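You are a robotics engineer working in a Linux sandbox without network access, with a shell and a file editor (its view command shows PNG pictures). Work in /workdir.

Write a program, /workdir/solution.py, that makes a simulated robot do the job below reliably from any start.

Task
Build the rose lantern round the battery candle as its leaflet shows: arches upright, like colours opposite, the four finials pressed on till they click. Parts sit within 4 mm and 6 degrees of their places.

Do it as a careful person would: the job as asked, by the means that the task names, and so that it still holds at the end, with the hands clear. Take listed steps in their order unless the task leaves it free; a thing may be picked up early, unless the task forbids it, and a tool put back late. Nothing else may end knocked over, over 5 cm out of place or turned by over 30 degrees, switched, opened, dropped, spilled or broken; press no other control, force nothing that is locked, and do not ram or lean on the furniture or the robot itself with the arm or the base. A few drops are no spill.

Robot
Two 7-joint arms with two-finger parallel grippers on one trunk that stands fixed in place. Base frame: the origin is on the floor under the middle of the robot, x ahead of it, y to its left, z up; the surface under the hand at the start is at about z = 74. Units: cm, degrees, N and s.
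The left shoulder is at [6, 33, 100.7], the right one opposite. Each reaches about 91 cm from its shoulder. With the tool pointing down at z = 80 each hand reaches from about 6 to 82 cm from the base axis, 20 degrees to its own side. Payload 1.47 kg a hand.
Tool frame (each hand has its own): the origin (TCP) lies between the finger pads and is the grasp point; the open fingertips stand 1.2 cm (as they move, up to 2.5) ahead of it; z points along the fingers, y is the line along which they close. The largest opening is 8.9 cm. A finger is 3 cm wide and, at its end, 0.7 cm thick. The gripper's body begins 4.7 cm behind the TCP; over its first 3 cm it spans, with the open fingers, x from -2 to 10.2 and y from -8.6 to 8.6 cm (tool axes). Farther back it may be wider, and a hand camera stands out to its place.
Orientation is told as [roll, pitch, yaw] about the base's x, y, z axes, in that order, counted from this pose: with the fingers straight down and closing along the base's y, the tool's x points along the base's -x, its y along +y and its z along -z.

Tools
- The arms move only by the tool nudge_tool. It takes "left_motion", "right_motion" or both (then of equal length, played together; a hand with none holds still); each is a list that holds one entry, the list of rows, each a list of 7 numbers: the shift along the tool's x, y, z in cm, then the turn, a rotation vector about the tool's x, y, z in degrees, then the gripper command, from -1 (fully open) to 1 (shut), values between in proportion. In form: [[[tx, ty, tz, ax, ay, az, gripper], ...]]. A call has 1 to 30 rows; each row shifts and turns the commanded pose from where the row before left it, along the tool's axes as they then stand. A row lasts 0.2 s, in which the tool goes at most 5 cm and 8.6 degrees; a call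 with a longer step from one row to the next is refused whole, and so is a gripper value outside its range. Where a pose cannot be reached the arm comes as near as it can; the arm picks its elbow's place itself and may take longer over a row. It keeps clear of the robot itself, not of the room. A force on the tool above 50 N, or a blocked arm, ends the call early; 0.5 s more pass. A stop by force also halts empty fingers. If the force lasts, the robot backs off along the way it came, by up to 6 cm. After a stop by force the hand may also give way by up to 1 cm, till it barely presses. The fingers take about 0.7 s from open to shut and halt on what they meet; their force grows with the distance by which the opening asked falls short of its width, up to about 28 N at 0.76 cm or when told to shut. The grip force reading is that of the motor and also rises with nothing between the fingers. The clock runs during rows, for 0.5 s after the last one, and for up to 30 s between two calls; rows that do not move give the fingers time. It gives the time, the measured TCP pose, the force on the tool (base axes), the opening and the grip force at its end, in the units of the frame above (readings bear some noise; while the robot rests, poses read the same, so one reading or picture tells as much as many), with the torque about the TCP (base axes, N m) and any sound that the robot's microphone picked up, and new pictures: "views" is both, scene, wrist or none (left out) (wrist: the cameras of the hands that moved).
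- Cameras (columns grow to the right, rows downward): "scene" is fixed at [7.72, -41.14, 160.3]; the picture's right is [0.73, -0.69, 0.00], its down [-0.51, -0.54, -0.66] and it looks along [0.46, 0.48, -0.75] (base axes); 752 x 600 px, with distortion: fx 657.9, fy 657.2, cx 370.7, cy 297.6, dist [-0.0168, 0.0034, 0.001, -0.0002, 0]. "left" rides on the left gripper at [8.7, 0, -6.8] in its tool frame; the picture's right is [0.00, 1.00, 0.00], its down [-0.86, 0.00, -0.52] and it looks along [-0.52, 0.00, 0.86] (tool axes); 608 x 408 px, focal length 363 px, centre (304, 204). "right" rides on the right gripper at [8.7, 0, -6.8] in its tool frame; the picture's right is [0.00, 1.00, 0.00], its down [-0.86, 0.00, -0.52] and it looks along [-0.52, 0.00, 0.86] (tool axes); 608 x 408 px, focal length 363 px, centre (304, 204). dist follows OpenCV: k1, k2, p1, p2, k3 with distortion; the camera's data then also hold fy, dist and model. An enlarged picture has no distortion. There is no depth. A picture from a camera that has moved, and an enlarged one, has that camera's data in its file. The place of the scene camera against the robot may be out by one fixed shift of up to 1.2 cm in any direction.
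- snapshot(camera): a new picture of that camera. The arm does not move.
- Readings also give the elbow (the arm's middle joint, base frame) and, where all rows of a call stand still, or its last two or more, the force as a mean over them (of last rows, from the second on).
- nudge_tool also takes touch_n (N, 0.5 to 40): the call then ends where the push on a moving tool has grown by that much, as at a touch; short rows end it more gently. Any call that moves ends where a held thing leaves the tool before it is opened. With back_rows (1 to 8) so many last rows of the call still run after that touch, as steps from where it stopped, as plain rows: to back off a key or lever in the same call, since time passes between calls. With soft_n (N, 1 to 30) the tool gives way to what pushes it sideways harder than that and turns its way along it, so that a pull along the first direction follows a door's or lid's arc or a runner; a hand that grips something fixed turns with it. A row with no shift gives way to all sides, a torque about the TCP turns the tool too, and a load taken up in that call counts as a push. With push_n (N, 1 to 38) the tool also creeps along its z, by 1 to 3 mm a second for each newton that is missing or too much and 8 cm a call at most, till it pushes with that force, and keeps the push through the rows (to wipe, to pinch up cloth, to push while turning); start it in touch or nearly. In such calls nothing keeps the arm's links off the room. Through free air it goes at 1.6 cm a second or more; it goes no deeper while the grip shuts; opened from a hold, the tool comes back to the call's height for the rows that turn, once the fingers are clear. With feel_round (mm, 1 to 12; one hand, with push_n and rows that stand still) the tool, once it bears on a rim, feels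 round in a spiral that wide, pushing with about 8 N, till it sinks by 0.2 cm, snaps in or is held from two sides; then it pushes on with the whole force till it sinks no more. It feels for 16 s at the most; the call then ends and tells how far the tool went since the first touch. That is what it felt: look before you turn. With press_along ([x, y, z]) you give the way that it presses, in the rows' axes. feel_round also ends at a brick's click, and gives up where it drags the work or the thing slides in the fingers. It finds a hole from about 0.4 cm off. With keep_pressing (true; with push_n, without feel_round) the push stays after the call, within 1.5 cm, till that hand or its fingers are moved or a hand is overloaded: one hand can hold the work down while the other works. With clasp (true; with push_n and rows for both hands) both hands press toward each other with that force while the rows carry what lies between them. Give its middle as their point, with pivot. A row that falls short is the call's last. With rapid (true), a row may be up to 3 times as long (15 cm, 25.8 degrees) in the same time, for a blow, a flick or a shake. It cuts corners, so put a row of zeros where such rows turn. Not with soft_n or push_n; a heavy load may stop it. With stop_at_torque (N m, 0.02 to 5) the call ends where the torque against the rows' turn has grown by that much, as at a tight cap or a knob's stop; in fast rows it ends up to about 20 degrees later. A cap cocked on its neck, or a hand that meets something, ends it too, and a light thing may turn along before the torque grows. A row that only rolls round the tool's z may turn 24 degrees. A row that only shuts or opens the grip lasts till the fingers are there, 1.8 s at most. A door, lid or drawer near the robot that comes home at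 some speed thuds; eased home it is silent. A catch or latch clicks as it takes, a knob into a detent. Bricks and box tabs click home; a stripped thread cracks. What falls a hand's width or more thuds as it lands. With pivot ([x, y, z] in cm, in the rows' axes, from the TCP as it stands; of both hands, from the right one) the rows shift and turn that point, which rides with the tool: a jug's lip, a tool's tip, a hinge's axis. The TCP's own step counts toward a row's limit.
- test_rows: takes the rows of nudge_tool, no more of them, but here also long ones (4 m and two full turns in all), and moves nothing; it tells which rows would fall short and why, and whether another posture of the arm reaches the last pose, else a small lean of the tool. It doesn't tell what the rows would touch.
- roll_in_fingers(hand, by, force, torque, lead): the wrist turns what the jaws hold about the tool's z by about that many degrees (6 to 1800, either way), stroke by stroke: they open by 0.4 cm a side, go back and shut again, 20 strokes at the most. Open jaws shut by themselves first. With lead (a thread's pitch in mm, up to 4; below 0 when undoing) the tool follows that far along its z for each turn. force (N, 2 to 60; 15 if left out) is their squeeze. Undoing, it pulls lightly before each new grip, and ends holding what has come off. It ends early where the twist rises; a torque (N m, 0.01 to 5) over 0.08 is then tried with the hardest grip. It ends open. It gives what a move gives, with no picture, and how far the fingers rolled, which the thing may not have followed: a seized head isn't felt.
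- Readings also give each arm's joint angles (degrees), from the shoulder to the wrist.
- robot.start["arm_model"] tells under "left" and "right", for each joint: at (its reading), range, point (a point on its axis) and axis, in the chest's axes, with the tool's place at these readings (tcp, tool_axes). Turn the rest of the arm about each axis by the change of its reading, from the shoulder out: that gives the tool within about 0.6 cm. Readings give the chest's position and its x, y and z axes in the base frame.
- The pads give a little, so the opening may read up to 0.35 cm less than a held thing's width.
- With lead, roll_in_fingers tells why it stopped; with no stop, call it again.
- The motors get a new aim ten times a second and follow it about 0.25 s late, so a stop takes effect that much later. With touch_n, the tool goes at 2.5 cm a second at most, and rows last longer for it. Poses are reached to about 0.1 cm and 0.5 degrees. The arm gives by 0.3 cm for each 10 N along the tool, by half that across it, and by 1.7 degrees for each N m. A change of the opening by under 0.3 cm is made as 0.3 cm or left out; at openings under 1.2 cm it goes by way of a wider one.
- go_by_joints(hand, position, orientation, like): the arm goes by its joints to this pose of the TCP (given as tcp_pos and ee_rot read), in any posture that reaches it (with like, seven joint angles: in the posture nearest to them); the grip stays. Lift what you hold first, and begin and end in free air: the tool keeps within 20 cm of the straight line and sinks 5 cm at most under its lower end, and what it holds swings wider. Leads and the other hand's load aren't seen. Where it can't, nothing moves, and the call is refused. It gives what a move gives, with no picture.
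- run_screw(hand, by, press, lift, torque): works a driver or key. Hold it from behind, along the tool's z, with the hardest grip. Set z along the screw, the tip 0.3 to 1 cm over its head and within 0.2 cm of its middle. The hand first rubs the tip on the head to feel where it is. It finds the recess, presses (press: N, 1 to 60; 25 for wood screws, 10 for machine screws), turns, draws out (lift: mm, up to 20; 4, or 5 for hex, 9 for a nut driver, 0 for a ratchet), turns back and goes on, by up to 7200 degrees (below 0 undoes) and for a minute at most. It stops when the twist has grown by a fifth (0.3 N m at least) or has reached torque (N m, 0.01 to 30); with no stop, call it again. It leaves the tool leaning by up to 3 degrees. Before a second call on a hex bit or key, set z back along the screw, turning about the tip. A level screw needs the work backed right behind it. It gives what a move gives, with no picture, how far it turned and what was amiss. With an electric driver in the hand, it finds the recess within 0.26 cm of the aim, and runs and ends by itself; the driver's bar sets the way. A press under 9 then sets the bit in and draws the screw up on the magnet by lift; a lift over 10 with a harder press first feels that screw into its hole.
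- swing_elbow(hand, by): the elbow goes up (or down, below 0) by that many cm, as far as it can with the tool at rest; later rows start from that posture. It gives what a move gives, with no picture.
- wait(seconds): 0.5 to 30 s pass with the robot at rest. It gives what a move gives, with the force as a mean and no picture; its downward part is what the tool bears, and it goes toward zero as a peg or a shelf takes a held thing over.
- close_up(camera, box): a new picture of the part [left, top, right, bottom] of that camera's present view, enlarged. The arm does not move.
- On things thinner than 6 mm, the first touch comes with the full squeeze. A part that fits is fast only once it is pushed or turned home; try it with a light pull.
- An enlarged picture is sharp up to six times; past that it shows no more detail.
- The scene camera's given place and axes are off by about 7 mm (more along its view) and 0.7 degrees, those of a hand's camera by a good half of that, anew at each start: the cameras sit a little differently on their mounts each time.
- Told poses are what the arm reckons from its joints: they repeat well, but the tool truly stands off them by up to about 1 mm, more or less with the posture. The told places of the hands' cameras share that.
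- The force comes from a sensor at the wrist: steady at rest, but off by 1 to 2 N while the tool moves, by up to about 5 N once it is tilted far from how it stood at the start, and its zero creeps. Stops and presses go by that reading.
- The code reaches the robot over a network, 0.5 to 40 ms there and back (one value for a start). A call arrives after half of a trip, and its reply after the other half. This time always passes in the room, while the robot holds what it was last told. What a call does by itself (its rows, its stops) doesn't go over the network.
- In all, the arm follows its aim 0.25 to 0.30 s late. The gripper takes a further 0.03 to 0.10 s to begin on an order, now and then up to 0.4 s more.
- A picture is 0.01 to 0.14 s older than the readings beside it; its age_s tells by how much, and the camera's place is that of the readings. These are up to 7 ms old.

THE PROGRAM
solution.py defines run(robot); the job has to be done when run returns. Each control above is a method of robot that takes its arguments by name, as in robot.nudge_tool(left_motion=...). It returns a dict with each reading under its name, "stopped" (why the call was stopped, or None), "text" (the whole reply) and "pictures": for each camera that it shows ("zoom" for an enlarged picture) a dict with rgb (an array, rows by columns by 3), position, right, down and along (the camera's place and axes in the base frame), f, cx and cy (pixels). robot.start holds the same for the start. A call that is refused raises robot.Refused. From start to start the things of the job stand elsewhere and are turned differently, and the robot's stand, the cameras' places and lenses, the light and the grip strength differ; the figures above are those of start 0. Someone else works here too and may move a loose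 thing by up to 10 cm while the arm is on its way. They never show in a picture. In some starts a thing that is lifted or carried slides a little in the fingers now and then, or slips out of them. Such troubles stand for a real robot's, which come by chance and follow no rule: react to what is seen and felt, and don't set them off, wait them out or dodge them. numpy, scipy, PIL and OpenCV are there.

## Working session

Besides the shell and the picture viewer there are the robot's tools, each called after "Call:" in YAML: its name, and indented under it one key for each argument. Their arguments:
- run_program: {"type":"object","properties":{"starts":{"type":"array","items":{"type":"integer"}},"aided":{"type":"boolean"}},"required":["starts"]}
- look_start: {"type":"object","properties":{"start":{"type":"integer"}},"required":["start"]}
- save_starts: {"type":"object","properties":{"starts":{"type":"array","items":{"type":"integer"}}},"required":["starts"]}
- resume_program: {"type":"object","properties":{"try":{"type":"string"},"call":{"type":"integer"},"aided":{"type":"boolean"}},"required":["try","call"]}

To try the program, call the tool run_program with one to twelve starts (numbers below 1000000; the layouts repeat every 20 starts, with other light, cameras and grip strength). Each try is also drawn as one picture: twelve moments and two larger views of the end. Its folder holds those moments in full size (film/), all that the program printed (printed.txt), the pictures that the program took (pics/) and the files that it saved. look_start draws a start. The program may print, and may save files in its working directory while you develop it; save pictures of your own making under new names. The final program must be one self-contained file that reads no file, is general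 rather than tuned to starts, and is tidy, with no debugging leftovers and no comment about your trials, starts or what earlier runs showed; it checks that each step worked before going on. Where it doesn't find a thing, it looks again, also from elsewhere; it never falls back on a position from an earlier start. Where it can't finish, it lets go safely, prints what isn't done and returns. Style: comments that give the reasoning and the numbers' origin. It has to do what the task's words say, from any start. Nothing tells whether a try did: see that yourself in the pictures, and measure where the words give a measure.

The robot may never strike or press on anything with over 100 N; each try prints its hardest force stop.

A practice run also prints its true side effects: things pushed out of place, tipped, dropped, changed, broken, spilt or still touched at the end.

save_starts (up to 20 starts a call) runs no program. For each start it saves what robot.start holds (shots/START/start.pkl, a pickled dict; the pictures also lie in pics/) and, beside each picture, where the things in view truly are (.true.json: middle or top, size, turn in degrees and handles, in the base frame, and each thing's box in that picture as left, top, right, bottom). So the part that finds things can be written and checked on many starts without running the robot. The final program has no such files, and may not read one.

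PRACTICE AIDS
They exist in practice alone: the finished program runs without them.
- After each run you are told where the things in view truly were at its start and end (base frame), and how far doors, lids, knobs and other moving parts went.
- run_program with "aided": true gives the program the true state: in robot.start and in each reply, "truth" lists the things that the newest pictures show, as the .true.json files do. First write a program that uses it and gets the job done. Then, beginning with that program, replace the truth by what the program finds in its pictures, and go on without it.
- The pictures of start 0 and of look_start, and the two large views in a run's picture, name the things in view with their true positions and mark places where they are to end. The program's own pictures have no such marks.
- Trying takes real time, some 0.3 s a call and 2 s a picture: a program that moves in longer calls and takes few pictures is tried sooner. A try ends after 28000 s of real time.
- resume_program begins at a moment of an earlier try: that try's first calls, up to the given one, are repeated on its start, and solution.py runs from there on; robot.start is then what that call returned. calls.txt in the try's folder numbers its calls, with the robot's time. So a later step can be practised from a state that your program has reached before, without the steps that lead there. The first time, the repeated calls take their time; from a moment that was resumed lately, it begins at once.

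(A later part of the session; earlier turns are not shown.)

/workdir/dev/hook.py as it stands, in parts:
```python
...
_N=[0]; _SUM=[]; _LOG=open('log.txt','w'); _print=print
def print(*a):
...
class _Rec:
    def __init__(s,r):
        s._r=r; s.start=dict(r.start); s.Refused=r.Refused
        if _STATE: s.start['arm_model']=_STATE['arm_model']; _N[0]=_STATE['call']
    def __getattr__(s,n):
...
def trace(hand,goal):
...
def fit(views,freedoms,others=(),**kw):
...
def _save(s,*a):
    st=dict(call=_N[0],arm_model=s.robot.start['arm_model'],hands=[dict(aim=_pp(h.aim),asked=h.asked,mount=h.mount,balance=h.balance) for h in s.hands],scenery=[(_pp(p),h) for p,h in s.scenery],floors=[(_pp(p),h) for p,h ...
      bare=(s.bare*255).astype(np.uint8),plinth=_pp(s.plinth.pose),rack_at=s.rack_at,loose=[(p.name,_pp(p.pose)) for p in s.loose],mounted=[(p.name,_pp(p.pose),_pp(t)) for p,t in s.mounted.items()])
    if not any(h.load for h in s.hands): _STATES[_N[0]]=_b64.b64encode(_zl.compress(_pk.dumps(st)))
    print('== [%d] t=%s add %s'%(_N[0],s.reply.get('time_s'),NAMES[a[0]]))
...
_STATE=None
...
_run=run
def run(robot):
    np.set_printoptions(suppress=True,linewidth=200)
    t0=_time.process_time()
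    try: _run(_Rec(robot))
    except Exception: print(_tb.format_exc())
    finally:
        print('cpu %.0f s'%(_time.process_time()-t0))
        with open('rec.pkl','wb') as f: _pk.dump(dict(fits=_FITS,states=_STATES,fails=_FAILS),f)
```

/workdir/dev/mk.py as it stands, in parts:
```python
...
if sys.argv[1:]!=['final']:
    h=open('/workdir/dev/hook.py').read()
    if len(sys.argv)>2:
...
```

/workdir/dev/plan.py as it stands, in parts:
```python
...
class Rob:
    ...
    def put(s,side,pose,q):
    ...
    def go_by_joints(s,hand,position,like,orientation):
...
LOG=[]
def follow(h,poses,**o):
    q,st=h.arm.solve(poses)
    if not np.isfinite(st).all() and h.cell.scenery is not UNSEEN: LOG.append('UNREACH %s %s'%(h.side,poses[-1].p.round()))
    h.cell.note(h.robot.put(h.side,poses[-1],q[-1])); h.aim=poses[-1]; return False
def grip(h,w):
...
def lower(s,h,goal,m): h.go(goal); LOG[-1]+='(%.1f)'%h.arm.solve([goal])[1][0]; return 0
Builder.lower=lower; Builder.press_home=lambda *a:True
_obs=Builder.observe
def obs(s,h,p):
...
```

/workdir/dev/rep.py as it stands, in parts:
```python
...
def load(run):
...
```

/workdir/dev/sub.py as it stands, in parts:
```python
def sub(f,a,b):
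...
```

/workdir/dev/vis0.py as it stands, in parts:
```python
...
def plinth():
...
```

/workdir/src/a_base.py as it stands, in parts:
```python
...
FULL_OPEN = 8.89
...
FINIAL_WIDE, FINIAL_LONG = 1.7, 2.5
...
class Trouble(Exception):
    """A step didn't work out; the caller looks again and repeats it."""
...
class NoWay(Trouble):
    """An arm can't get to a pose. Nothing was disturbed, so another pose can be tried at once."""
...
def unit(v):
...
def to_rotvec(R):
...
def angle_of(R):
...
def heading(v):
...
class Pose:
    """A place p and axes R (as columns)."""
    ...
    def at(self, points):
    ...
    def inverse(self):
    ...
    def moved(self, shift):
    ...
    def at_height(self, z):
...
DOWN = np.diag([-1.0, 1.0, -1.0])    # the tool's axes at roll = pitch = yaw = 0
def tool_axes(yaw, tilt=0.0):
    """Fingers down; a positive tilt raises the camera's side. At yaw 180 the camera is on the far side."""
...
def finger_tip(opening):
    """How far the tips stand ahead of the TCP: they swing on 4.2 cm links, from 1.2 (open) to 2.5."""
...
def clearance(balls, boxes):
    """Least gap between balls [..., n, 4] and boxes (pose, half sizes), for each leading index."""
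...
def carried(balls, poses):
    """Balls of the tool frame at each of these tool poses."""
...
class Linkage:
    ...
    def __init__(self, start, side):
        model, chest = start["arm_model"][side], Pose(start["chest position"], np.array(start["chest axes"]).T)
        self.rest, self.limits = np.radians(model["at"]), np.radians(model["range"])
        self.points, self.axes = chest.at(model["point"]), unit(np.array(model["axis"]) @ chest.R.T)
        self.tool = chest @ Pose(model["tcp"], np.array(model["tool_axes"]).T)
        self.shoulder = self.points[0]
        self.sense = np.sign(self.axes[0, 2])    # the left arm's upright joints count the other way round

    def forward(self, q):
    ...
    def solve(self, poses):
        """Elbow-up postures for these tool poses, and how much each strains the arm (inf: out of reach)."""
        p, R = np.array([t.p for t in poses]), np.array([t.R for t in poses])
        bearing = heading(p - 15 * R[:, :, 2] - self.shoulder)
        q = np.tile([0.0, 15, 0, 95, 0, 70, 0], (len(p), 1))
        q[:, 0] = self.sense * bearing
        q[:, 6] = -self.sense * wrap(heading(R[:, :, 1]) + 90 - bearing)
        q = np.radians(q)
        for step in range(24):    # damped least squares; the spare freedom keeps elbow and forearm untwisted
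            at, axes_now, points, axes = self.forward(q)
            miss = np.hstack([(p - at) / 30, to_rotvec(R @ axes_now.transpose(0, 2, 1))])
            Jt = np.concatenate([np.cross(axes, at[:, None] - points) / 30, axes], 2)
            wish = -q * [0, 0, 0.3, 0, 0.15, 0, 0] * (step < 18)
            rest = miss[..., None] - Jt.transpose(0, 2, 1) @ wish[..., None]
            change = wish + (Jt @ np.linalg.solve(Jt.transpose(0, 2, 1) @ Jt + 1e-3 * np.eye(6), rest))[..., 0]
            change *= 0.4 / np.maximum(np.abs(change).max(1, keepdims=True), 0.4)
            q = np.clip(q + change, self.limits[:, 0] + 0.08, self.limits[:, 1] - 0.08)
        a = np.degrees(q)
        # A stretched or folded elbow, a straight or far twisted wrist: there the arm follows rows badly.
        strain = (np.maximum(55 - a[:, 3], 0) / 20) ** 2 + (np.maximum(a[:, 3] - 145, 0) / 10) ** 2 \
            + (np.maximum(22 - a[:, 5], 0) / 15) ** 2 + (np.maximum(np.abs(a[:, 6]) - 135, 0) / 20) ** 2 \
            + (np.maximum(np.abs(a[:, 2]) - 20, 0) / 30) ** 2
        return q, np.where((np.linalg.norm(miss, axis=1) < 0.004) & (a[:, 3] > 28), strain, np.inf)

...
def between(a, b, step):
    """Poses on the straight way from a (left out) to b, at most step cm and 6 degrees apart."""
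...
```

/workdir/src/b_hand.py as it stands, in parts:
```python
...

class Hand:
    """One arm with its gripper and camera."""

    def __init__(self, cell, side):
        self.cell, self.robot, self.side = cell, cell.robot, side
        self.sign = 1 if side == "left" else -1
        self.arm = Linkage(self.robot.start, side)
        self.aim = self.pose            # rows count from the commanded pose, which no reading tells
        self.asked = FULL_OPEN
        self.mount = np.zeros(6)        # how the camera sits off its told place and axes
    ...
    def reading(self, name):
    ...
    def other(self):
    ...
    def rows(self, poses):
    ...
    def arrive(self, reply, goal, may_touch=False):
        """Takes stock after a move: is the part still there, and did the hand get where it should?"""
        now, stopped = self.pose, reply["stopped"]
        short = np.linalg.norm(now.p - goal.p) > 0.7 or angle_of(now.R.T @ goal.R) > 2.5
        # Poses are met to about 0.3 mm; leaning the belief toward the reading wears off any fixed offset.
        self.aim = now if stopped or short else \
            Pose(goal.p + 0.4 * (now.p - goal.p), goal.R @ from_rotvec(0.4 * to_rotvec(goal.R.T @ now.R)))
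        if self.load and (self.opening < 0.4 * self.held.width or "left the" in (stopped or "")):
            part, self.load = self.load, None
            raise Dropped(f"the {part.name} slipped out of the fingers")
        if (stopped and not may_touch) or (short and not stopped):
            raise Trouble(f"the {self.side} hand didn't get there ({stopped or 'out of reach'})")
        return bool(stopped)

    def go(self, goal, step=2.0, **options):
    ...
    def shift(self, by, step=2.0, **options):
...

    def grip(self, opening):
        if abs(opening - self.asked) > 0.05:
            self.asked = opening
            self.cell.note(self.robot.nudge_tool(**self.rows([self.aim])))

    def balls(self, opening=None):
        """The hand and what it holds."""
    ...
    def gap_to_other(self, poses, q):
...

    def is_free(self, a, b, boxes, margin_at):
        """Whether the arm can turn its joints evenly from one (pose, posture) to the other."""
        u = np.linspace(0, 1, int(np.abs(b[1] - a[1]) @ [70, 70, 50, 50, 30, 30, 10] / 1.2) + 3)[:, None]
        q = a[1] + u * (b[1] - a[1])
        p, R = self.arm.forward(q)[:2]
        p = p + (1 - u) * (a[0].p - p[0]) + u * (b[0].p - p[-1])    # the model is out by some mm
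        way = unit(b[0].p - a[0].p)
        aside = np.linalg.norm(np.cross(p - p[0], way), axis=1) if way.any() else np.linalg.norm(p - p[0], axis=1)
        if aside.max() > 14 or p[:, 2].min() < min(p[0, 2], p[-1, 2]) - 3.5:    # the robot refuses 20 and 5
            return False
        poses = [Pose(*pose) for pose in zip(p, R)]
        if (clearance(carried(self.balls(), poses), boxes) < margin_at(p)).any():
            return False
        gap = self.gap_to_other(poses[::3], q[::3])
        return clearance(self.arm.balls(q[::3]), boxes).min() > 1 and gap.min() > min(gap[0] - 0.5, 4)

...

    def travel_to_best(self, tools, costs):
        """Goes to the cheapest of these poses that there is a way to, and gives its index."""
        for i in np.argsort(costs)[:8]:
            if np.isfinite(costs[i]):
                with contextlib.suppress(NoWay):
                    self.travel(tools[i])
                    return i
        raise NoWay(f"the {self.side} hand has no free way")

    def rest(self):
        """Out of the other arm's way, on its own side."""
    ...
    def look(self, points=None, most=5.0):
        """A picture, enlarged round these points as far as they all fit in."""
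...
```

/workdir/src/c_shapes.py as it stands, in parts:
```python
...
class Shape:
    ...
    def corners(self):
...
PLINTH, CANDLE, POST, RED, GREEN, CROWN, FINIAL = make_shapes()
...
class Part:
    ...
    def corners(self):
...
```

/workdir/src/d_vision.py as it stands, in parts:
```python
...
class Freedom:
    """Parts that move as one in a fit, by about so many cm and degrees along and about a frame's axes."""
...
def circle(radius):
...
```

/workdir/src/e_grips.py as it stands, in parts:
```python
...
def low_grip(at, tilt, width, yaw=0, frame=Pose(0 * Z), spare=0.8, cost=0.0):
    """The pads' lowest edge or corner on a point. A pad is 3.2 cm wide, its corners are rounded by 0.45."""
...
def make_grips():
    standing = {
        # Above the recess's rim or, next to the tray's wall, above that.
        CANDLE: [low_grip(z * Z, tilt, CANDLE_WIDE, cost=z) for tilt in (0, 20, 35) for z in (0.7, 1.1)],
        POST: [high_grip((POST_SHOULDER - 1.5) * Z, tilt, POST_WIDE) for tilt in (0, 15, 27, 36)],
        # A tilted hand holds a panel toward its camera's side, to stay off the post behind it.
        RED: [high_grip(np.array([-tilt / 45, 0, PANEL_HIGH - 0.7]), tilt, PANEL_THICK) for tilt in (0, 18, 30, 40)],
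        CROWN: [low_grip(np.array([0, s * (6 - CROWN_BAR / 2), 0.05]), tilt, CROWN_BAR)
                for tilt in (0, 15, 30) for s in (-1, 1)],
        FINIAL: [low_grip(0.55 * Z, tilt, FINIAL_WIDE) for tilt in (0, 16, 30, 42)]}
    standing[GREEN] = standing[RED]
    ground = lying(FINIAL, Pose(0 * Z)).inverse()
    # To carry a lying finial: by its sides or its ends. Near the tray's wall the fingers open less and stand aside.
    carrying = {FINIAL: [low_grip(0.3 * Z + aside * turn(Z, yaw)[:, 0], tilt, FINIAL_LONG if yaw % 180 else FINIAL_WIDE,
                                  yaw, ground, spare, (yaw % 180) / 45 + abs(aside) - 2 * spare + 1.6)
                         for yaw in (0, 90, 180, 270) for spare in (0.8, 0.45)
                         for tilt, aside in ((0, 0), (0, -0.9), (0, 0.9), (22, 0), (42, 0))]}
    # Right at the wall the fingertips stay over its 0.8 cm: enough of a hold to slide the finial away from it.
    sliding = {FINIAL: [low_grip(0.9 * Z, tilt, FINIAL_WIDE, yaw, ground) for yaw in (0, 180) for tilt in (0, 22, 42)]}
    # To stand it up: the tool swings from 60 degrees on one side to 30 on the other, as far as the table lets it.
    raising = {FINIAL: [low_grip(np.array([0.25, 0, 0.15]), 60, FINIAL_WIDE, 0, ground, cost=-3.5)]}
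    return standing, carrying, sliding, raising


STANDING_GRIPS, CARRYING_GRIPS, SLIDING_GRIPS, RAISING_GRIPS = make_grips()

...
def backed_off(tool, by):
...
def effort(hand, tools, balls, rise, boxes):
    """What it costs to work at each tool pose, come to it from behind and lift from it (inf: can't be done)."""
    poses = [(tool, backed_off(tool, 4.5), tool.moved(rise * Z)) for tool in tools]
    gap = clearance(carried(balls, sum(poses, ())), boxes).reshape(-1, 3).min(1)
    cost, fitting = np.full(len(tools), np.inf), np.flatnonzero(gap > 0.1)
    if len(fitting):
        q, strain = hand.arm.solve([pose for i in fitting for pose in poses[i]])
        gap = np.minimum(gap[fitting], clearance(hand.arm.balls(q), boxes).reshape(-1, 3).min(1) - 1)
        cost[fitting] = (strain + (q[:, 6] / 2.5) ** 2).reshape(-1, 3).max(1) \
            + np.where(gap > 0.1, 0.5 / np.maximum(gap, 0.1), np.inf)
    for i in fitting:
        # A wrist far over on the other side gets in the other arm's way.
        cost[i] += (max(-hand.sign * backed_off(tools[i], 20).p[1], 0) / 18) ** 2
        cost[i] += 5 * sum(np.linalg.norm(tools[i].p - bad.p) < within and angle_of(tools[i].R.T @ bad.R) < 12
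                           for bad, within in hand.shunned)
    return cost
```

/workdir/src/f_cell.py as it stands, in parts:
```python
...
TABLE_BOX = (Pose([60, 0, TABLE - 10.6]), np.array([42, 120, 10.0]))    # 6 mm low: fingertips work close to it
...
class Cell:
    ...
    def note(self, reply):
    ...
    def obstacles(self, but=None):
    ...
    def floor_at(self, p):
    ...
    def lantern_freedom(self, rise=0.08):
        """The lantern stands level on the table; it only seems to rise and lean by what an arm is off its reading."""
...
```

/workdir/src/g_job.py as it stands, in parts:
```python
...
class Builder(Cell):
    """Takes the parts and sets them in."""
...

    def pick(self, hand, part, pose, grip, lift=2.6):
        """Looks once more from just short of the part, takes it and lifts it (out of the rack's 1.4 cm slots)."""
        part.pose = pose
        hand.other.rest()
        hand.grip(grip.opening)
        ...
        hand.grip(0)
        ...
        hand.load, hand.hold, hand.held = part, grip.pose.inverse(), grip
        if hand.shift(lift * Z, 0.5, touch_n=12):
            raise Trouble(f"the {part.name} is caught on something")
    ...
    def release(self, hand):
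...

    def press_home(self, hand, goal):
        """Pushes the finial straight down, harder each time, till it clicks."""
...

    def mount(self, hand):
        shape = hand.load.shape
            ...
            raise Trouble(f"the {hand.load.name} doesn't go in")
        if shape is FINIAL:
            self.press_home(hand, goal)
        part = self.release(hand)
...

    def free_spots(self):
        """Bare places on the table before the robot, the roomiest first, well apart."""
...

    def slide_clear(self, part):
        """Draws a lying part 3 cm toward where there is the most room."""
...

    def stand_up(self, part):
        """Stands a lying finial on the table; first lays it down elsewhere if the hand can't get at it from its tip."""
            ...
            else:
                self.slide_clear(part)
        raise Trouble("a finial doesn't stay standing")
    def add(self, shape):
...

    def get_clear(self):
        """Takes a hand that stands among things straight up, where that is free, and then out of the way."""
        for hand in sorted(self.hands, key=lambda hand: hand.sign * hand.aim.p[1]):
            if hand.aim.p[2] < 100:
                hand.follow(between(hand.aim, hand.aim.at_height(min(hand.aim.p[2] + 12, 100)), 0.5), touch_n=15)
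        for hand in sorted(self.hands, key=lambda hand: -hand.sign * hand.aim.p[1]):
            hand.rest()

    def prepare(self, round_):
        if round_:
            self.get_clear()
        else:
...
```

```bash
cd /workdir && python - <<'E'
import sys; sys.path.insert(0,'dev')
from sub import sub
f='src/a_base.py'
sub(f,'''        self.rest, self.limits = np.radians(model["at"]), np.radians(model["range"])
''','''        self.rest, self.limits = np.radians(model["at"]), np.radians(np.add(model["range"], [5, -5]))
        self.limits[3, 0] = np.radians(32)    # the arm is at its longest with the elbow at 24 degrees
''')
sub(f,"q = np.clip(q + change, self.limits[:, 0] + 0.08, self.limits[:, 1] - 0.08)","q = np.clip(q + change, *self.limits.T)")
sub(f,"np.where((np.linalg.norm(miss, axis=1) < 0.004) & (a[:, 3] > 28), strain, np.inf)","np.where(np.linalg.norm(miss, axis=1) < 0.004, strain, np.inf)")
f='src/b_hand.py'
s=open(f).read()
a=s.index('    def is_free('); b=s.index('    def travel_to_best(')
s=s[:a]+'''    def is_free(self, a, b, boxes, air, margin_at):
        """Whether the hand can go from one (pose, posture) to the other."""
        if goes_straight(a[0], b[0]):
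            poses = between(a[0], b[0], 1.0)
            if (clearance(carried(self.balls(), poses), boxes) < margin_at(np.array([t.p for t in poses]))).any():
                return False
            poses = poses[::-4][::-1]
            q, strain = self.arm.solve(poses)
            if not np.isfinite(strain).all():
                return False
        else:    # the joints turn evenly; that way is only roughly known, so it needs the full air from end to end
            u = np.linspace(0, 1, int(np.abs(b[1] - a[1]) @ [70, 70, 50, 50, 30, 30, 10] / 2) + 3)[:, None]
            q = a[1] + u * (b[1] - a[1])
            p, R = self.arm.forward(q)[:2]
            way, poses = unit(b[0].p - a[0].p), [Pose(*pose) for pose in zip(p, R)]
            aside = np.linalg.norm(p - p[0] - np.outer((p - p[0]) @ way, way), axis=1)
            if aside.max() > 14 or p[:, 2].min() < min(p[0, 2], p[-1, 2]) - 3.5:    # the robot refuses 20 and 5
                return False
            if clearance(carried(self.balls(), poses), boxes).min() < air:
                return False
            poses, q = poses[::2], q[::2]
        gap = self.gap_to_other([a[0], *poses], np.vstack([a[1], q]))
        return clearance(self.arm.balls(q), boxes).min() > 1 and gap.min() > min(gap[0] - 0.5, 4)

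    def route(self, goal, air, refused):
        """The plainest free chain of (pose, posture) to the goal: straight there, or by way of higher, nearer poses."""
        boxes, now = self.cell.obstacles(), self.aim
        ends = clearance(carried(self.balls(), [now, goal]), boxes)

        def margin_at(p):
            """So much air all round; less only near an end that has less."""
            away = np.linalg.norm(p[:, None] - [now.p, goal.p], axis=2)
            return np.minimum((ends - 0.2 + air / 20 * np.maximum(away - 4, 0)).min(1), 0.7 * air)

        def ways_out(pose):
            inward, aside = unit(np.r_[(self.arm.shoulder - pose.p)[:2], 0]), unit(np.cross(pose.R[:, 1], Z))
            outs = [pose.moved(up * Z + near * inward) for up, near in
                    ((4, 0), (8, 0), (14, 0), (20, 0), (26, 0), (5, 8), (14, 8), (20, 10), (14, 18), (24, 18))]
            outs += [pose.moved(4 * Z + by * aside) for by in (-11, 11)] + [backed_off(pose, by) for by in (6, 12)]
            return [out for out in outs if out.p[2] < 114]

        middle = [Pose([x, y * self.sign, 107], tool_axes(180 + yaw * self.sign, 10))
                  for x, y, yaw in ((40, 18, 0), (50, 18, 0), (45, 0, -30), (42, 35, 10))]
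        poses = [now, goal, *ways_out(goal), *ways_out(now), *middle]
        q, strain = self.arm.solve(poses)
        q[0], strain[0] = self.joints, 0
        stops, roomy = list(zip(poses, q)), clearance(carried(self.balls(), poses), boxes) > air
        # Dijkstra's search; a leg is only checked when its turn comes.
        queue, done = [(0.0, [0])], set()
        while queue and np.isfinite(strain[1]):
            cost, chain = heapq.heappop(queue)
            i = chain[-1]
            if i in done or i and (any(np.allclose([poses[k].p for k in chain[-2:]], leg, atol=1) for leg in refused)
                                   or not self.is_free(stops[chain[-2]], stops[i], boxes, air, margin_at)):
                continue
            if i == 1:
                return [stops[k] for k in chain[1:]]
            done.add(i)
            for k in set(np.flatnonzero(np.isfinite(strain))) - done:
                if roomy[i] and roomy[k] or goes_straight(poses[i], poses[k]):
                    heapq.heappush(queue, (cost + 0.5 + 0.2 * strain[k] + np.linalg.norm(q[k] - q[i]), chain + [k]))
        return []

    def travel(self, goal):
        """Near things the hand goes straight; far and round it goes by its joints, into the posture that was planned."""
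        refused = []
        while len(refused) < 5 and (chain := self.route(goal, 4, refused) or self.route(goal, 2, refused)):
            for last, (pose, q) in zip([self.aim] + [pose for pose, _ in chain], chain):
                try:
                    if goes_straight(last, pose):
                        self.go(pose, 2.5)
                    else:
                        self.arrive(self.cell.note(self.robot.go_by_joints(
                            hand=self.side, position=pose.p.tolist(), like=np.degrees(q).tolist(),
                            orientation=Rotation.from_matrix(pose.R @ DOWN).as_euler("xyz", degrees=True).tolist())), pose)
                except (self.robot.Refused, NoWay):
                    refused.append([last.p, pose.p])
                    break
            else:
                return
        self.shunned.append((goal, 16))
        raise NoWay(f"the {self.side} hand has no free way")

'''+s[b:]
s=s.replace('''class Hand:
''','''def goes_straight(a, b):
    """Over longer ways and turns, rows would let the elbow and wrist drift into awkward postures."""
    return np.linalg.norm(b.p - a.p) < 31 and angle_of(a.R.T @ b.R) < 14


class Hand:
''')
s=s.replace('''        if (stopped and not may_touch) or (short and not stopped):
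            raise Trouble(f"the {self.side} hand didn't get there ({stopped or 'out of reach'})")
''','''        if stopped and not may_touch:
            raise Trouble(f"the {self.side} hand was stopped ({stopped})")
        if short and not stopped:
            raise NoWay(f"the {self.side} hand doesn't reach so far")
''')
s=s.replace('''    def grip(self, opening):''','''    def press(self):
        """Presses straight down from a touch, harder by steps till it clicks, and eases off again."""
        start, idle, give = self.aim, self.reading("ft_force"), np.array([0, 0, 0.03])    # cm for each N, as told
        for force in (12, 20, 26, 31, 36, 41):
            goal = start.moved(-force * give)
            reply = self.cell.note(self.robot.nudge_tool(**self.rows(between(self.aim, goal, 0.1) + [goal])))
            self.aim, load = self.pose if reply["stopped"] else goal, self.reading("ft_force") - idle
            clicked = any(sound in str(reply.get("heard")) for sound in ("snap", "click"))
            trace(self, start)
            if clicked or reply["stopped"] or self.pose.p[2] < start.p[2] - 1.2:
                break
            # Under load the arm also bends sideways, enough to tip the lantern: the next step aims off by as much.
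            give[:2] = (self.pose.p - goal.p - 0.015 * load)[:2] / max(load[2], 8)
            start = start.at_height(self.pose.p[2])
        self.go(start.at_height(self.pose.p[2]), 0.3)
        return clicked

    def grip(self, opening):''')
open(f,'w').write(s)

f='src/e_grips.py'
sub(f,'''    # Right at the wall the fingertips stay over its 0.8 cm: enough of a hold to slide the finial away from it.
    sliding = {FINIAL: [low_grip(0.9 * Z, tilt, FINIAL_WIDE, yaw, ground) for yaw in (0, 180) for tilt in (0, 22, 42)]}
''','')
sub(f,"carrying, sliding, raising","carrying, raising")
sub(f,"SLIDING_GRIPS, ","")
f='src/g_job.py'
s=open(f).read()
a=s.index('    def slide_clear('); b=s.index('    def stand_up(')
s=s[:a]+'''    def push_clear(self, part):
        """With the shut fingers just over the tray's 0.8 cm wall, pushes a finial 3 cm toward where there is room."""
        around = [box for box in self.obstacles(part) if box is not TABLE_BOX]
        spot, options = np.r_[part.middle[:2], self.floor_at(part.middle)], []
        for way, tilt, side in itertools.product(circle(1), (0, 25), (-90, 90)):
            grip = low_grip(spot + 0.95 * Z - 2.5 * way, tilt, 0, heading(way) + side, spare=0)
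            room = clearance(np.array([[[*(spot + Z + by * way), 1.2]] for by in (1.5, 3)]), around)
            options.append((grip.pose, 3.7 * way, grip.cost - 3 * np.minimum(room, 2).sum()))
        tools, pushes, wish = zip(*options)
        costs = {hand: wish + effort(hand, tools, grip.balls, 2, self.obstacles())
                 + effort(hand, [tool.moved(push) for tool, push in zip(tools, pushes)], grip.balls, 2,
                          self.obstacles(part)) for hand in self.hands}
        hand = min(costs, key=lambda hand: costs[hand].min())
        hand.other.rest()
        hand.grip(0)
        best = hand.travel_to_best([tool.moved(2 * Z) for tool in tools], costs[hand])
        if not hand.go(tools[best], 0.3, touch_n=4):
            hand.shift(pushes[best], 0.3, touch_n=5)
        hand.shift(3 * Z)
        part.pose = part.pose.moved(0.8 * pushes[best])

'''+s[b:]
s=s.replace('self.slide_clear(part)','self.push_clear(part)')
s=s.replace('def pick(self, hand, part, pose, grip, lift=2.6):','def pick(self, hand, part, pose, grip):').replace('hand.shift(lift * Z, 0.5','hand.shift(2.6 * Z, 0.5')
a=s.index('    def press_home('); b=s.index('    def mount(')
s=s[:a]+'''    def press_top(self, hand, part):
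        """Presses on a finial with the shut fingertips: its sides may be too smooth for the pads to drive it home."""
        tool = Pose(part.pose.at(FINIAL_LONG * Z) - finger_tip(0) * hand.aim.R[:, 2], hand.aim.R)
        hand.grip(0)
        hand.go(tool.moved(1.2 * Z), 0.5)
        clicked = hand.go(tool.moved(-0.5 * Z), 0.08, touch_n=5) and hand.press()
        hand.go(tool.moved(2 * Z), 0.5)
        return clicked

'''+s[b:]
a=s.index('        if shape is FINIAL:\n            self.press_home'); b=s.index('    def free_spots(')
s=s[:a]+'''        clicked = shape is FINIAL and (0 if TOPTEST() else hand.press())
        part = hand.load
        self.mounted[part] = seat
        self.release(hand)
        lantern = self.lantern_freedom()
        if shape is FINIAL and not clicked:
            clicked = self.press_top(hand, part)
            hand.grip(FULL_OPEN)
        lantern.parts = [other for other in lantern.parts if other is not part]
        share = fit([hand.look(np.vstack([self.plinth.corners(), part.corners()]))],
                    [lantern, Freedom([part], [0.1, 0.1, 0.1], [1, 1, 1.5])], self.loose)[part]
        off = (self.plinth.pose @ seat).inverse() @ part.pose
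        print('   mounted', part.name, 'share %.2f' % share, off.p.round(2), np.degrees(to_rotvec(off.R)).round(1), clicked)

'''+s[b:]
s=s.replace('''def run(robot):''','''TOPTEST = lambda c=itertools.count(): next(c) == 1


def run(robot):''')
a=s.index('    def get_clear('); b=s.index('    def prepare(')
s=s[:a]+'''    def get_clear(self):
        """Things may have moved: a hand that stands among them goes straight up as far as it can, then aside."""
        for hand in sorted(self.hands, key=lambda hand: hand.sign * hand.aim.p[1]):
            poses = between(hand.aim, hand.aim.at_height(max(hand.aim.p[2], 102)), 0.5)
            poses = poses[:np.r_[hand.arm.solve(poses)[1], np.inf].argmax()]
            with contextlib.suppress(NoWay):
                hand.follow(poses * (hand.aim.p[2] < 100), touch_n=15)
        for hand in sorted(self.hands, key=lambda hand: -hand.sign * hand.aim.p[1]):
            hand.rest()

'''+s[b:]
open(f,'w').write(s)
sub('dev/plan.py',"Builder.press_home=lambda *a:True","Hand.press=lambda *a:True; TOPTEST=lambda:0")
sub('dev/plan.py',"""    h.cell.note(h.robot.put(h.side,poses[-1],q[-1]))""","""    h.robot.n+=1; h.cell.note(h.robot.put(h.side,poses[-1],q[-1]))""")
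sub('dev/plan.py',"""_obs=Builder.observe""","""_pc=Builder.push_clear
def pc(s,p): LOG.append('PUSH'); _pc(s,p)
Builder.push_clear=pc
_obs=Builder.observe""")
sub('dev/hook.py',"st=dict(call=_N[0],","st=dict(call=_N[0],chest={k:s.robot.start[k] for k in('chest position','chest axes')},")
sub('dev/hook.py',"s.start['arm_model']=_STATE['arm_model'];","s.start['arm_model']=_STATE['arm_model'];")
sub('src/e_grips.py',"sum(poses, ())","[pose for three in poses for pose in three]")
E
export OMP_NUM_THREADS=1; python tmp/d5.py | head -18;  (timeout 500 python dev/plan.py 1 9 10 2 > tmp/p1.txt 2>&1 & timeout 500 python dev/plan.py 12 16 4 19 > tmp/p2.txt 2>&1; wait); cat tmp/p1.txt tmp/p2.txt | cut -c1-700 | sed 's/(0.0)//g'; python dev/mk.py
```

```text
[array([  6. ,  33. , 100.7]), array([  6. , -33. , 100.7])]
red panel [60.3 23.  74.6] [1.1 1.4 2.6 0.8]
    right 0  inf J4  32 gap  2.65 b23 arm -16.3 |  inf J4  32 gap  2.65 b23 arm -16.3
    right 18  inf J4  32 gap  2.54 b23 arm -9.2 |  inf J4  32 gap  2.54 b23 arm -0.3
    right 30  inf J4  32 gap  2.09 b23 arm -0.9 |  0.1 J4  48 gap  2.10 b23 arm  7.5
    right 40  inf J4  77 gap  1.58 b23 arm  0.7 |  0.0 J4  62 gap  1.58 b23 arm  5.7
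red panel [70.3 22.  74.6] [1.1 1.4 inf 0.8]
green panel [65.3 22.5 74.6] [1.1 1.4 4.7 0.8]
    right 0  inf J4  32 gap  2.62 b23 arm -16.3 |  inf J4  32 gap  2.62 b23 arm -16.3
    right 18  inf J4  32 gap  2.60 b23 arm -9.3 |  inf J4  32 gap  2.60 b23 arm  0.5
    right 30  inf J4  54 gap  2.16 b23 arm -0.8 |  inf J4  32 gap  2.16 b23 arm  0.4
    right 40  inf J4  77 gap  1.64 b23 arm  0.2 |  1.1 J4  34 gap  1.64 b23 arm  5.1
green panel [75.3 21.6 74.6] [inf inf inf inf]
    left 0  inf J4  32 gap  0.56 b1 arm  6.8 |  inf J4  32 gap  0.56 b1 arm  6.9
    left 18  inf J4  32 gap  1.67 b1 arm  5.8 |  inf J4  32 gap  1.98 b1 arm -3.8
    left 30  inf J4  32 gap  2.49 b23 arm  6.4 |  inf J4  32 gap  2.49 b23 arm -5.9
    left 40  inf J4  32 gap  1.97 b23 arm  5.8 |  inf J4  32 gap  1.98 b23 arm -6.0
[array([59., -0., 76.]), array([61., -6., 76.]), array([67., -4., 76.]), array([65.,  2., 76.])]
1 88s 278 legs cand:r0 post:l0 post:l0 post:l0 post:l0 red :l0 red :l0 gree:l0 gree:l0 crow:r0 fini:l60 noway[l [ 36 -14  82]>[ 33 -18  79] y-175] fini:r0 fini:l60 fini:l16 fini:r0 fini:r60 fini:l16 fini:r60 fini:l16 fini:r0 fini:r60 fini:l16
9 74s 304 legs cand:r20 post:r0 post:r0 post:r15 post:l15 red :r18 red :r40 gree:r18 gree:l30 crow:r0 fini:r0 fini:l60 fini:l16 fini:r0 fini:l60 fini:r16 PUSH fini:r0 fini:r60 fini:r0 fini:r0 fini:l60 fini:r16
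10 74s 289 legs cand:r0 post:l0 post:l0 post:l15 post:l15 red :l0 red :r30 gree:l0 gree:l18 crow:r0 fini:r60 fini:r0 fini:r22 fini:l60 fini:l0 fini:r0 fini:l60 fini:l16 fini:r22 fini:l60 fini:l16
2 78s 282 legs cand:r0 post:l0 post:l0 post:r0 post:r0 red :l0 red :l0 gree:l0 gree:l0 crow:r0 fini:r60 fini:l16 fini:r0 fini:r60 fini:l16 fini:r42 fini:l60 fini:l0 fini:r0 fini:l60 fini:l0
12 81s 292 legs cand:r0 post:l0 post:l0 post:l0 post:l15 red :l0 red :l0 gree:l0 gree:l18 crow:r0 PUSH fini:l0 fini:r60 fini:r0 fini:r0 fini:l60 fini:r16 fini:r0 fini:l60 fini:r16 fini:r42 fini:r60 fini:r16
16 83s 255 legs cand:r0 post:r0 post:r0 post:r0 post:r0 red :r0 red :r18 gree:r0 gree:l18 crow:r0 fini:l60 noway[l [ 41 -19  82]>[ 36 -25  79] y-155] fini:r0 fini:l60 fini:l0 fini:l60 fini:r16 PUSH fini:r60 fini:r0 fini:r60 fini:r0
4 72s 278 legs cand:r0 post:l0 post:l0 post:l0 post:l15 red :l0 red :l18 gree:l0 gree:l18 crow:r15 fini:r60 fini:l16 fini:r0 fini:l60 fini:l0 fini:r0 fini:l60 fini:l0 fini:l60 fini:r16
19 68s 257 legs cand:r0(0.1) post:l0 post:l0 post:l0 post:l0 red :l0 red :l0 gree:l0 gree:l0 crow:r0 fini:l60 fini:l16 fini:r0 fini:r60 fini:l16 fini:r0 fini:l60 fini:l16 fini:r0 fini:l60 fini:l16
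```

```bash
cd /workdir && ls && wc -l src/*.py dev/*.py && cat src/a_base.py
```

```text
dev
pics
runs
shots
solution.py
src
start0
tmp
   225 src/a_base.py
   230 src/b_hand.py
   155 src/c_shapes.py
   391 src/d_vision.py
    82 src/e_grips.py
   182 src/f_cell.py
   392 src/g_job.py
    20 src/t_survey.py
    15 dev/data.py
   101 dev/hook.py
    95 dev/kin.py
     8 dev/lg.py
    51 dev/lib0.py
    15 dev/m1.py
    25 dev/m2.py
    32 dev/m3.py
    11 dev/m4.py
    10 dev/mk.py
    14 dev/mont.py
    47 dev/mot.py
    29 dev/off.py
    83 dev/plan.py
    32 dev/rep.py
     7 dev/showlog.py
    19 dev/st.py
     2 dev/sub.py
    90 dev/vis0.py
  2363 total
"""Builds the rose lantern: candle, posts, red panels, green panels, crown, finials (the leaflet's order).

Every part is found by its colour, measured by fitting its edges in the hand cameras' pictures, lined up with
its place while both are in one picture, set in by touch, and checked. Units: cm, degrees, N.
"""
import contextlib
import heapq
import itertools

import cv2
import numpy as np
from scipy import ndimage
from scipy.spatial.transform import Rotation

X, Y, Z = np.eye(3)

# The robot, from its description.
TABLE = 74.0
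FULL_OPEN = 8.89
CAMERA_AT = np.array([8.7, 0.0, -6.8])
CAMERA_AXES = np.array([[0, 1, 0], [-0.855, 0, -0.518], [-0.518, 0, 0.855]]).T    # right, down, along
FOCAL, HALF_PICTURE = 362.6, np.array([304.0, 204.0])

# The kit, measured in enlarged pictures.
PLINTH_HIGH, SOCKET_DEEP, RECESS_DEEP = 2.4, 1.6, 0.5
CORNERS = np.array([[4.5, 4.5, 0], [-4.5, 4.5, 0], [-4.5, -4.5, 0], [4.5, -4.5, 0]])
POST_WIDE, POST_FOOT, POST_SHOULDER, POST_LONG = 1.6, 1.6, 11.6, 13.4
PANEL_WIDE, PANEL_HIGH, PANEL_THICK = 8.0, 9.9, 0.2
CROWN_THICK, CROWN_BAR = 0.8, 2.7
CANDLE_WIDE, CANDLE_BODY, CANDLE_HIGH = 3.8, 2.0, 3.8
FINIAL_WIDE, FINIAL_LONG = 1.7, 2.5
RACK_FLOOR, RACK_TOP, TRAY_FLOOR, RAIL_TOP = 0.6, 2.0, 0.4, 1.2    # over the table


class Trouble(Exception):
    """A step didn't work out; the caller looks again and repeats it."""


class Dropped(Trouble):
    """The part has left the fingers."""


class NoWay(Trouble):
    """An arm can't get to a pose. Nothing was disturbed, so another pose can be tried at once."""


# ---------------------------------------------------------------- geometry

def unit(v):
    return v / np.maximum(np.linalg.norm(v, axis=-1, keepdims=True), 1e-9)


def turn(axis, degrees):
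    return Rotation.from_rotvec(np.radians(degrees) * np.asarray(axis, float)).as_matrix()


def from_rotvec(radians):
    return Rotation.from_rotvec(radians).as_matrix()


def to_rotvec(R):
    return Rotation.from_matrix(R).as_rotvec()


def angle_of(R):
    return np.degrees(np.linalg.norm(to_rotvec(R), axis=-1))


def heading(v):
    return np.degrees(np.arctan2(v[..., 1], v[..., 0]))


def wrap(degrees, period=360.0):
    return (degrees + period / 2) % period - period / 2


def flat_distance(a, b):
    return np.linalg.norm((np.asarray(a) - b)[..., :2], axis=-1)


class Pose:
    """A place p and axes R (as columns)."""

    def __init__(self, p, R=np.eye(3)):
        self.p, self.R = np.array(p, float), R

    def __matmul__(self, other):
        return Pose(self.at(other.p), self.R @ other.R)

    def at(self, points):
        return np.asarray(points, float) @ self.R.T + self.p

    def inverse(self):
        return Pose(-self.p @ self.R, self.R.T)

    def moved(self, shift):
        return Pose(self.p + shift, self.R)

    def at_height(self, z):
        return Pose([self.p[0], self.p[1], z], self.R)

    @property
    def yaw(self):
        return heading(self.R[:, 1]) - 90


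DOWN = np.diag([-1.0, 1.0, -1.0])    # the tool's axes at roll = pitch = yaw = 0


def tool_axes(yaw, tilt=0.0):
    """Fingers down; a positive tilt raises the camera's side. At yaw 180 the camera is on the far side."""
    return turn(Z, yaw) @ turn(Y, tilt) @ DOWN


def upright(p, yaw=0.0):
    return Pose(p, turn(Z, yaw))


def finger_tip(opening):
    """How far the tips stand ahead of the TCP: they swing on 4.2 cm links, from 1.2 (open) to 2.5."""
    return np.sqrt(4.2 ** 2 - (opening / 2 - 1.39) ** 2) - 1.67


def hand_balls(opening):
    """The hand as balls (x, y, z, radius) in the tool frame, measured from the other hand's camera."""
    tip, half = finger_tip(opening), opening / 2
    balls = [(0, 0, -6.9, 2.2), (0, 0, -14, 3.9), (0, 0, -17, 4.2), (0, 0, -21, 4.5), (0, 0, -25, 4.5),
             (9.4, 0, -8, 1.9), (7, 0, -10, 0.8), (5, 0, -11.3, 0.8)]
    for s in (-1, 1):
        balls += [(x, s * (half + 0.35), tip - back, 0.35)
                  for x in (-1.2, -0.4, 0.4, 1.2) for back in (0.4, 1.4, 2.5, 3.6)]
        balls += [(0, s * (half + 0.7), tip - back, 0.65) for back in (1.5, 2.5, 3.5)]
        balls += [(x, s * (half + 0.7), tip - 4.7, 1.0) for x in (-0.5, 0.5)]
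        balls += [(0, s * (half + 2.2), tip - 6, 0.9), (0, s * (0.9 * half + 3.9), tip - 6.9, 0.9),
                  (0, s * 2.7, -6.9, 2.2), (0, s * 2, -10, 2.9),
                  (-4.7, s * 0.8, -9.4, 1.2), (-4.7, s * 0.8, -11.4, 1.2)]
    return np.array(balls)


def hand_boxes(opening, with_camera):
    """The hand as boxes (pose, half sizes) in the tool frame, for what it hides."""
    tip, half = finger_tip(opening), opening / 2
    boxes = [((0, 0, -17.4), (4.3, 5, 12.6))] + [((8.5, 0, -9), (3, 2.5, 3))] * with_camera
    for s in (-1, 1):
        boxes += [((0, s * (half + 0.47), tip - 2.55), (1.68, 0.47, 2.65)),
                  ((0, s * (half + 0.9), tip - 3.6), (1.0, 0.7, 2.6)),
                  ((0, s * (half + 2.4), tip - 6.4), (1.5, 2.8, 1.9))]
    return [(Pose(middle), np.array(size)) for middle, size in boxes]


def clearance(balls, boxes):
    """Least gap between balls [..., n, 4] and boxes (pose, half sizes), for each leading index."""
    gap = np.full(balls.shape[:-1], 50.0)
    for pose, half in boxes:
        out = np.abs((balls[..., :3] - pose.p) @ pose.R) - half
        gap = np.minimum(gap, np.linalg.norm(np.maximum(out, 0), axis=-1) + np.minimum(out.max(-1), 0))
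    return (gap - balls[..., 3]).min(-1)


def carried(balls, poses):
    """Balls of the tool frame at each of these tool poses."""
    p, R = np.array([t.p for t in poses]), np.array([t.R for t in poses])
    centres = balls[:, :3] @ R.transpose(0, 2, 1) + p[:, None]
    return np.concatenate([centres, np.broadcast_to(balls[:, 3:], centres.shape[:2] + (1,))], -1)


class Linkage:
    """One arm's kinematics, for many postures at once (angles in radians)."""

    def __init__(self, start, side):
        model, chest = start["arm_model"][side], Pose(start["chest position"], np.array(start["chest axes"]).T)
        self.rest, self.limits = np.radians(model["at"]), np.radians(np.add(model["range"], [5, -5]))
        self.limits[3, 0] = np.radians(32)    # the arm is at its longest with the elbow at 24 degrees
        self.points, self.axes = chest.at(model["point"]), unit(np.array(model["axis"]) @ chest.R.T)
        self.tool = chest @ Pose(model["tcp"], np.array(model["tool_axes"]).T)
        self.shoulder = self.points[0]
        self.sense = np.sign(self.axes[0, 2])    # the left arm's upright joints count the other way round

    def forward(self, q):
        R, shift, points, axes = np.tile(np.eye(3), (len(q), 1, 1)), np.zeros((len(q), 3)), [], []
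        for point, axis, change in zip(self.points, self.axes, (q - self.rest).T[..., None, None]):
            points.append(R @ point + shift)
            axes.append(R @ axis)
            K = np.cross(np.eye(3), axis)
            R = R @ (np.eye(3) + np.sin(change) * K + (1 - np.cos(change)) * (K @ K))
            shift = points[-1] - R @ point
        return R @ self.tool.p + shift, R @ self.tool.R, np.stack(points, 1), np.stack(axes, 1)

    def solve(self, poses):
        """Elbow-up postures for these tool poses, and how much each strains the arm (inf: out of reach)."""
        p, R = np.array([t.p for t in poses]), np.array([t.R for t in poses])
        bearing = heading(p - 15 * R[:, :, 2] - self.shoulder)
        q = np.tile([0.0, 15, 0, 95, 0, 70, 0], (len(p), 1))
        q[:, 0] = self.sense * bearing
        q[:, 6] = -self.sense * wrap(heading(R[:, :, 1]) + 90 - bearing)
        q = np.radians(q)
        for step in range(24):    # damped least squares; the spare freedom keeps elbow and forearm untwisted
            at, axes_now, points, axes = self.forward(q)
            miss = np.hstack([(p - at) / 30, to_rotvec(R @ axes_now.transpose(0, 2, 1))])
            Jt = np.concatenate([np.cross(axes, at[:, None] - points) / 30, axes], 2)
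            wish = -q * [0, 0, 0.3, 0, 0.15, 0, 0] * (step < 18)
            rest = miss[..., None] - Jt.transpose(0, 2, 1) @ wish[..., None]
            change = wish + (Jt @ np.linalg.solve(Jt.transpose(0, 2, 1) @ Jt + 1e-3 * np.eye(6), rest))[..., 0]
            change *= 0.4 / np.maximum(np.abs(change).max(1, keepdims=True), 0.4)
            q = np.clip(q + change, *self.limits.T)
        a = np.degrees(q)
        # A stretched or folded elbow, a straight or far twisted wrist: there the arm follows rows badly.
        strain = (np.maximum(55 - a[:, 3], 0) / 20) ** 2 + (np.maximum(a[:, 3] - 145, 0) / 10) ** 2 \
            + (np.maximum(22 - a[:, 5], 0) / 15) ** 2 + (np.maximum(np.abs(a[:, 6]) - 135, 0) / 20) ** 2 \
            + (np.maximum(np.abs(a[:, 2]) - 20, 0) / 30) ** 2
        return q, np.where(np.linalg.norm(miss, axis=1) < 0.004, strain, np.inf)

    def balls(self, q):
        """Upper arm and forearm as balls of the links' radius."""
        points = self.forward(q)[2]
        chain = [points[:, a] + (points[:, b] - points[:, a]) * u
                 for a, b, n in ((1, 3, 4), (3, 4, 6), (4, 6, 2)) for u in np.arange(1, n + 1) / n]
        return np.concatenate([np.stack(chain, 1), np.full((len(q), len(chain), 1), 5.5)], -1)


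def between(a, b, step):
    """Poses on the straight way from a (left out) to b, at most step cm and 6 degrees apart."""
    swing = to_rotvec(a.R.T @ b.R)
    n = int(max(np.linalg.norm(b.p - a.p) / step, np.degrees(np.linalg.norm(swing)) / 6)) + 1
    return [Pose(a.p + (b.p - a.p) * u, a.R @ from_rotvec(swing * u)) for u in np.arange(1, n + 1) / n]
```

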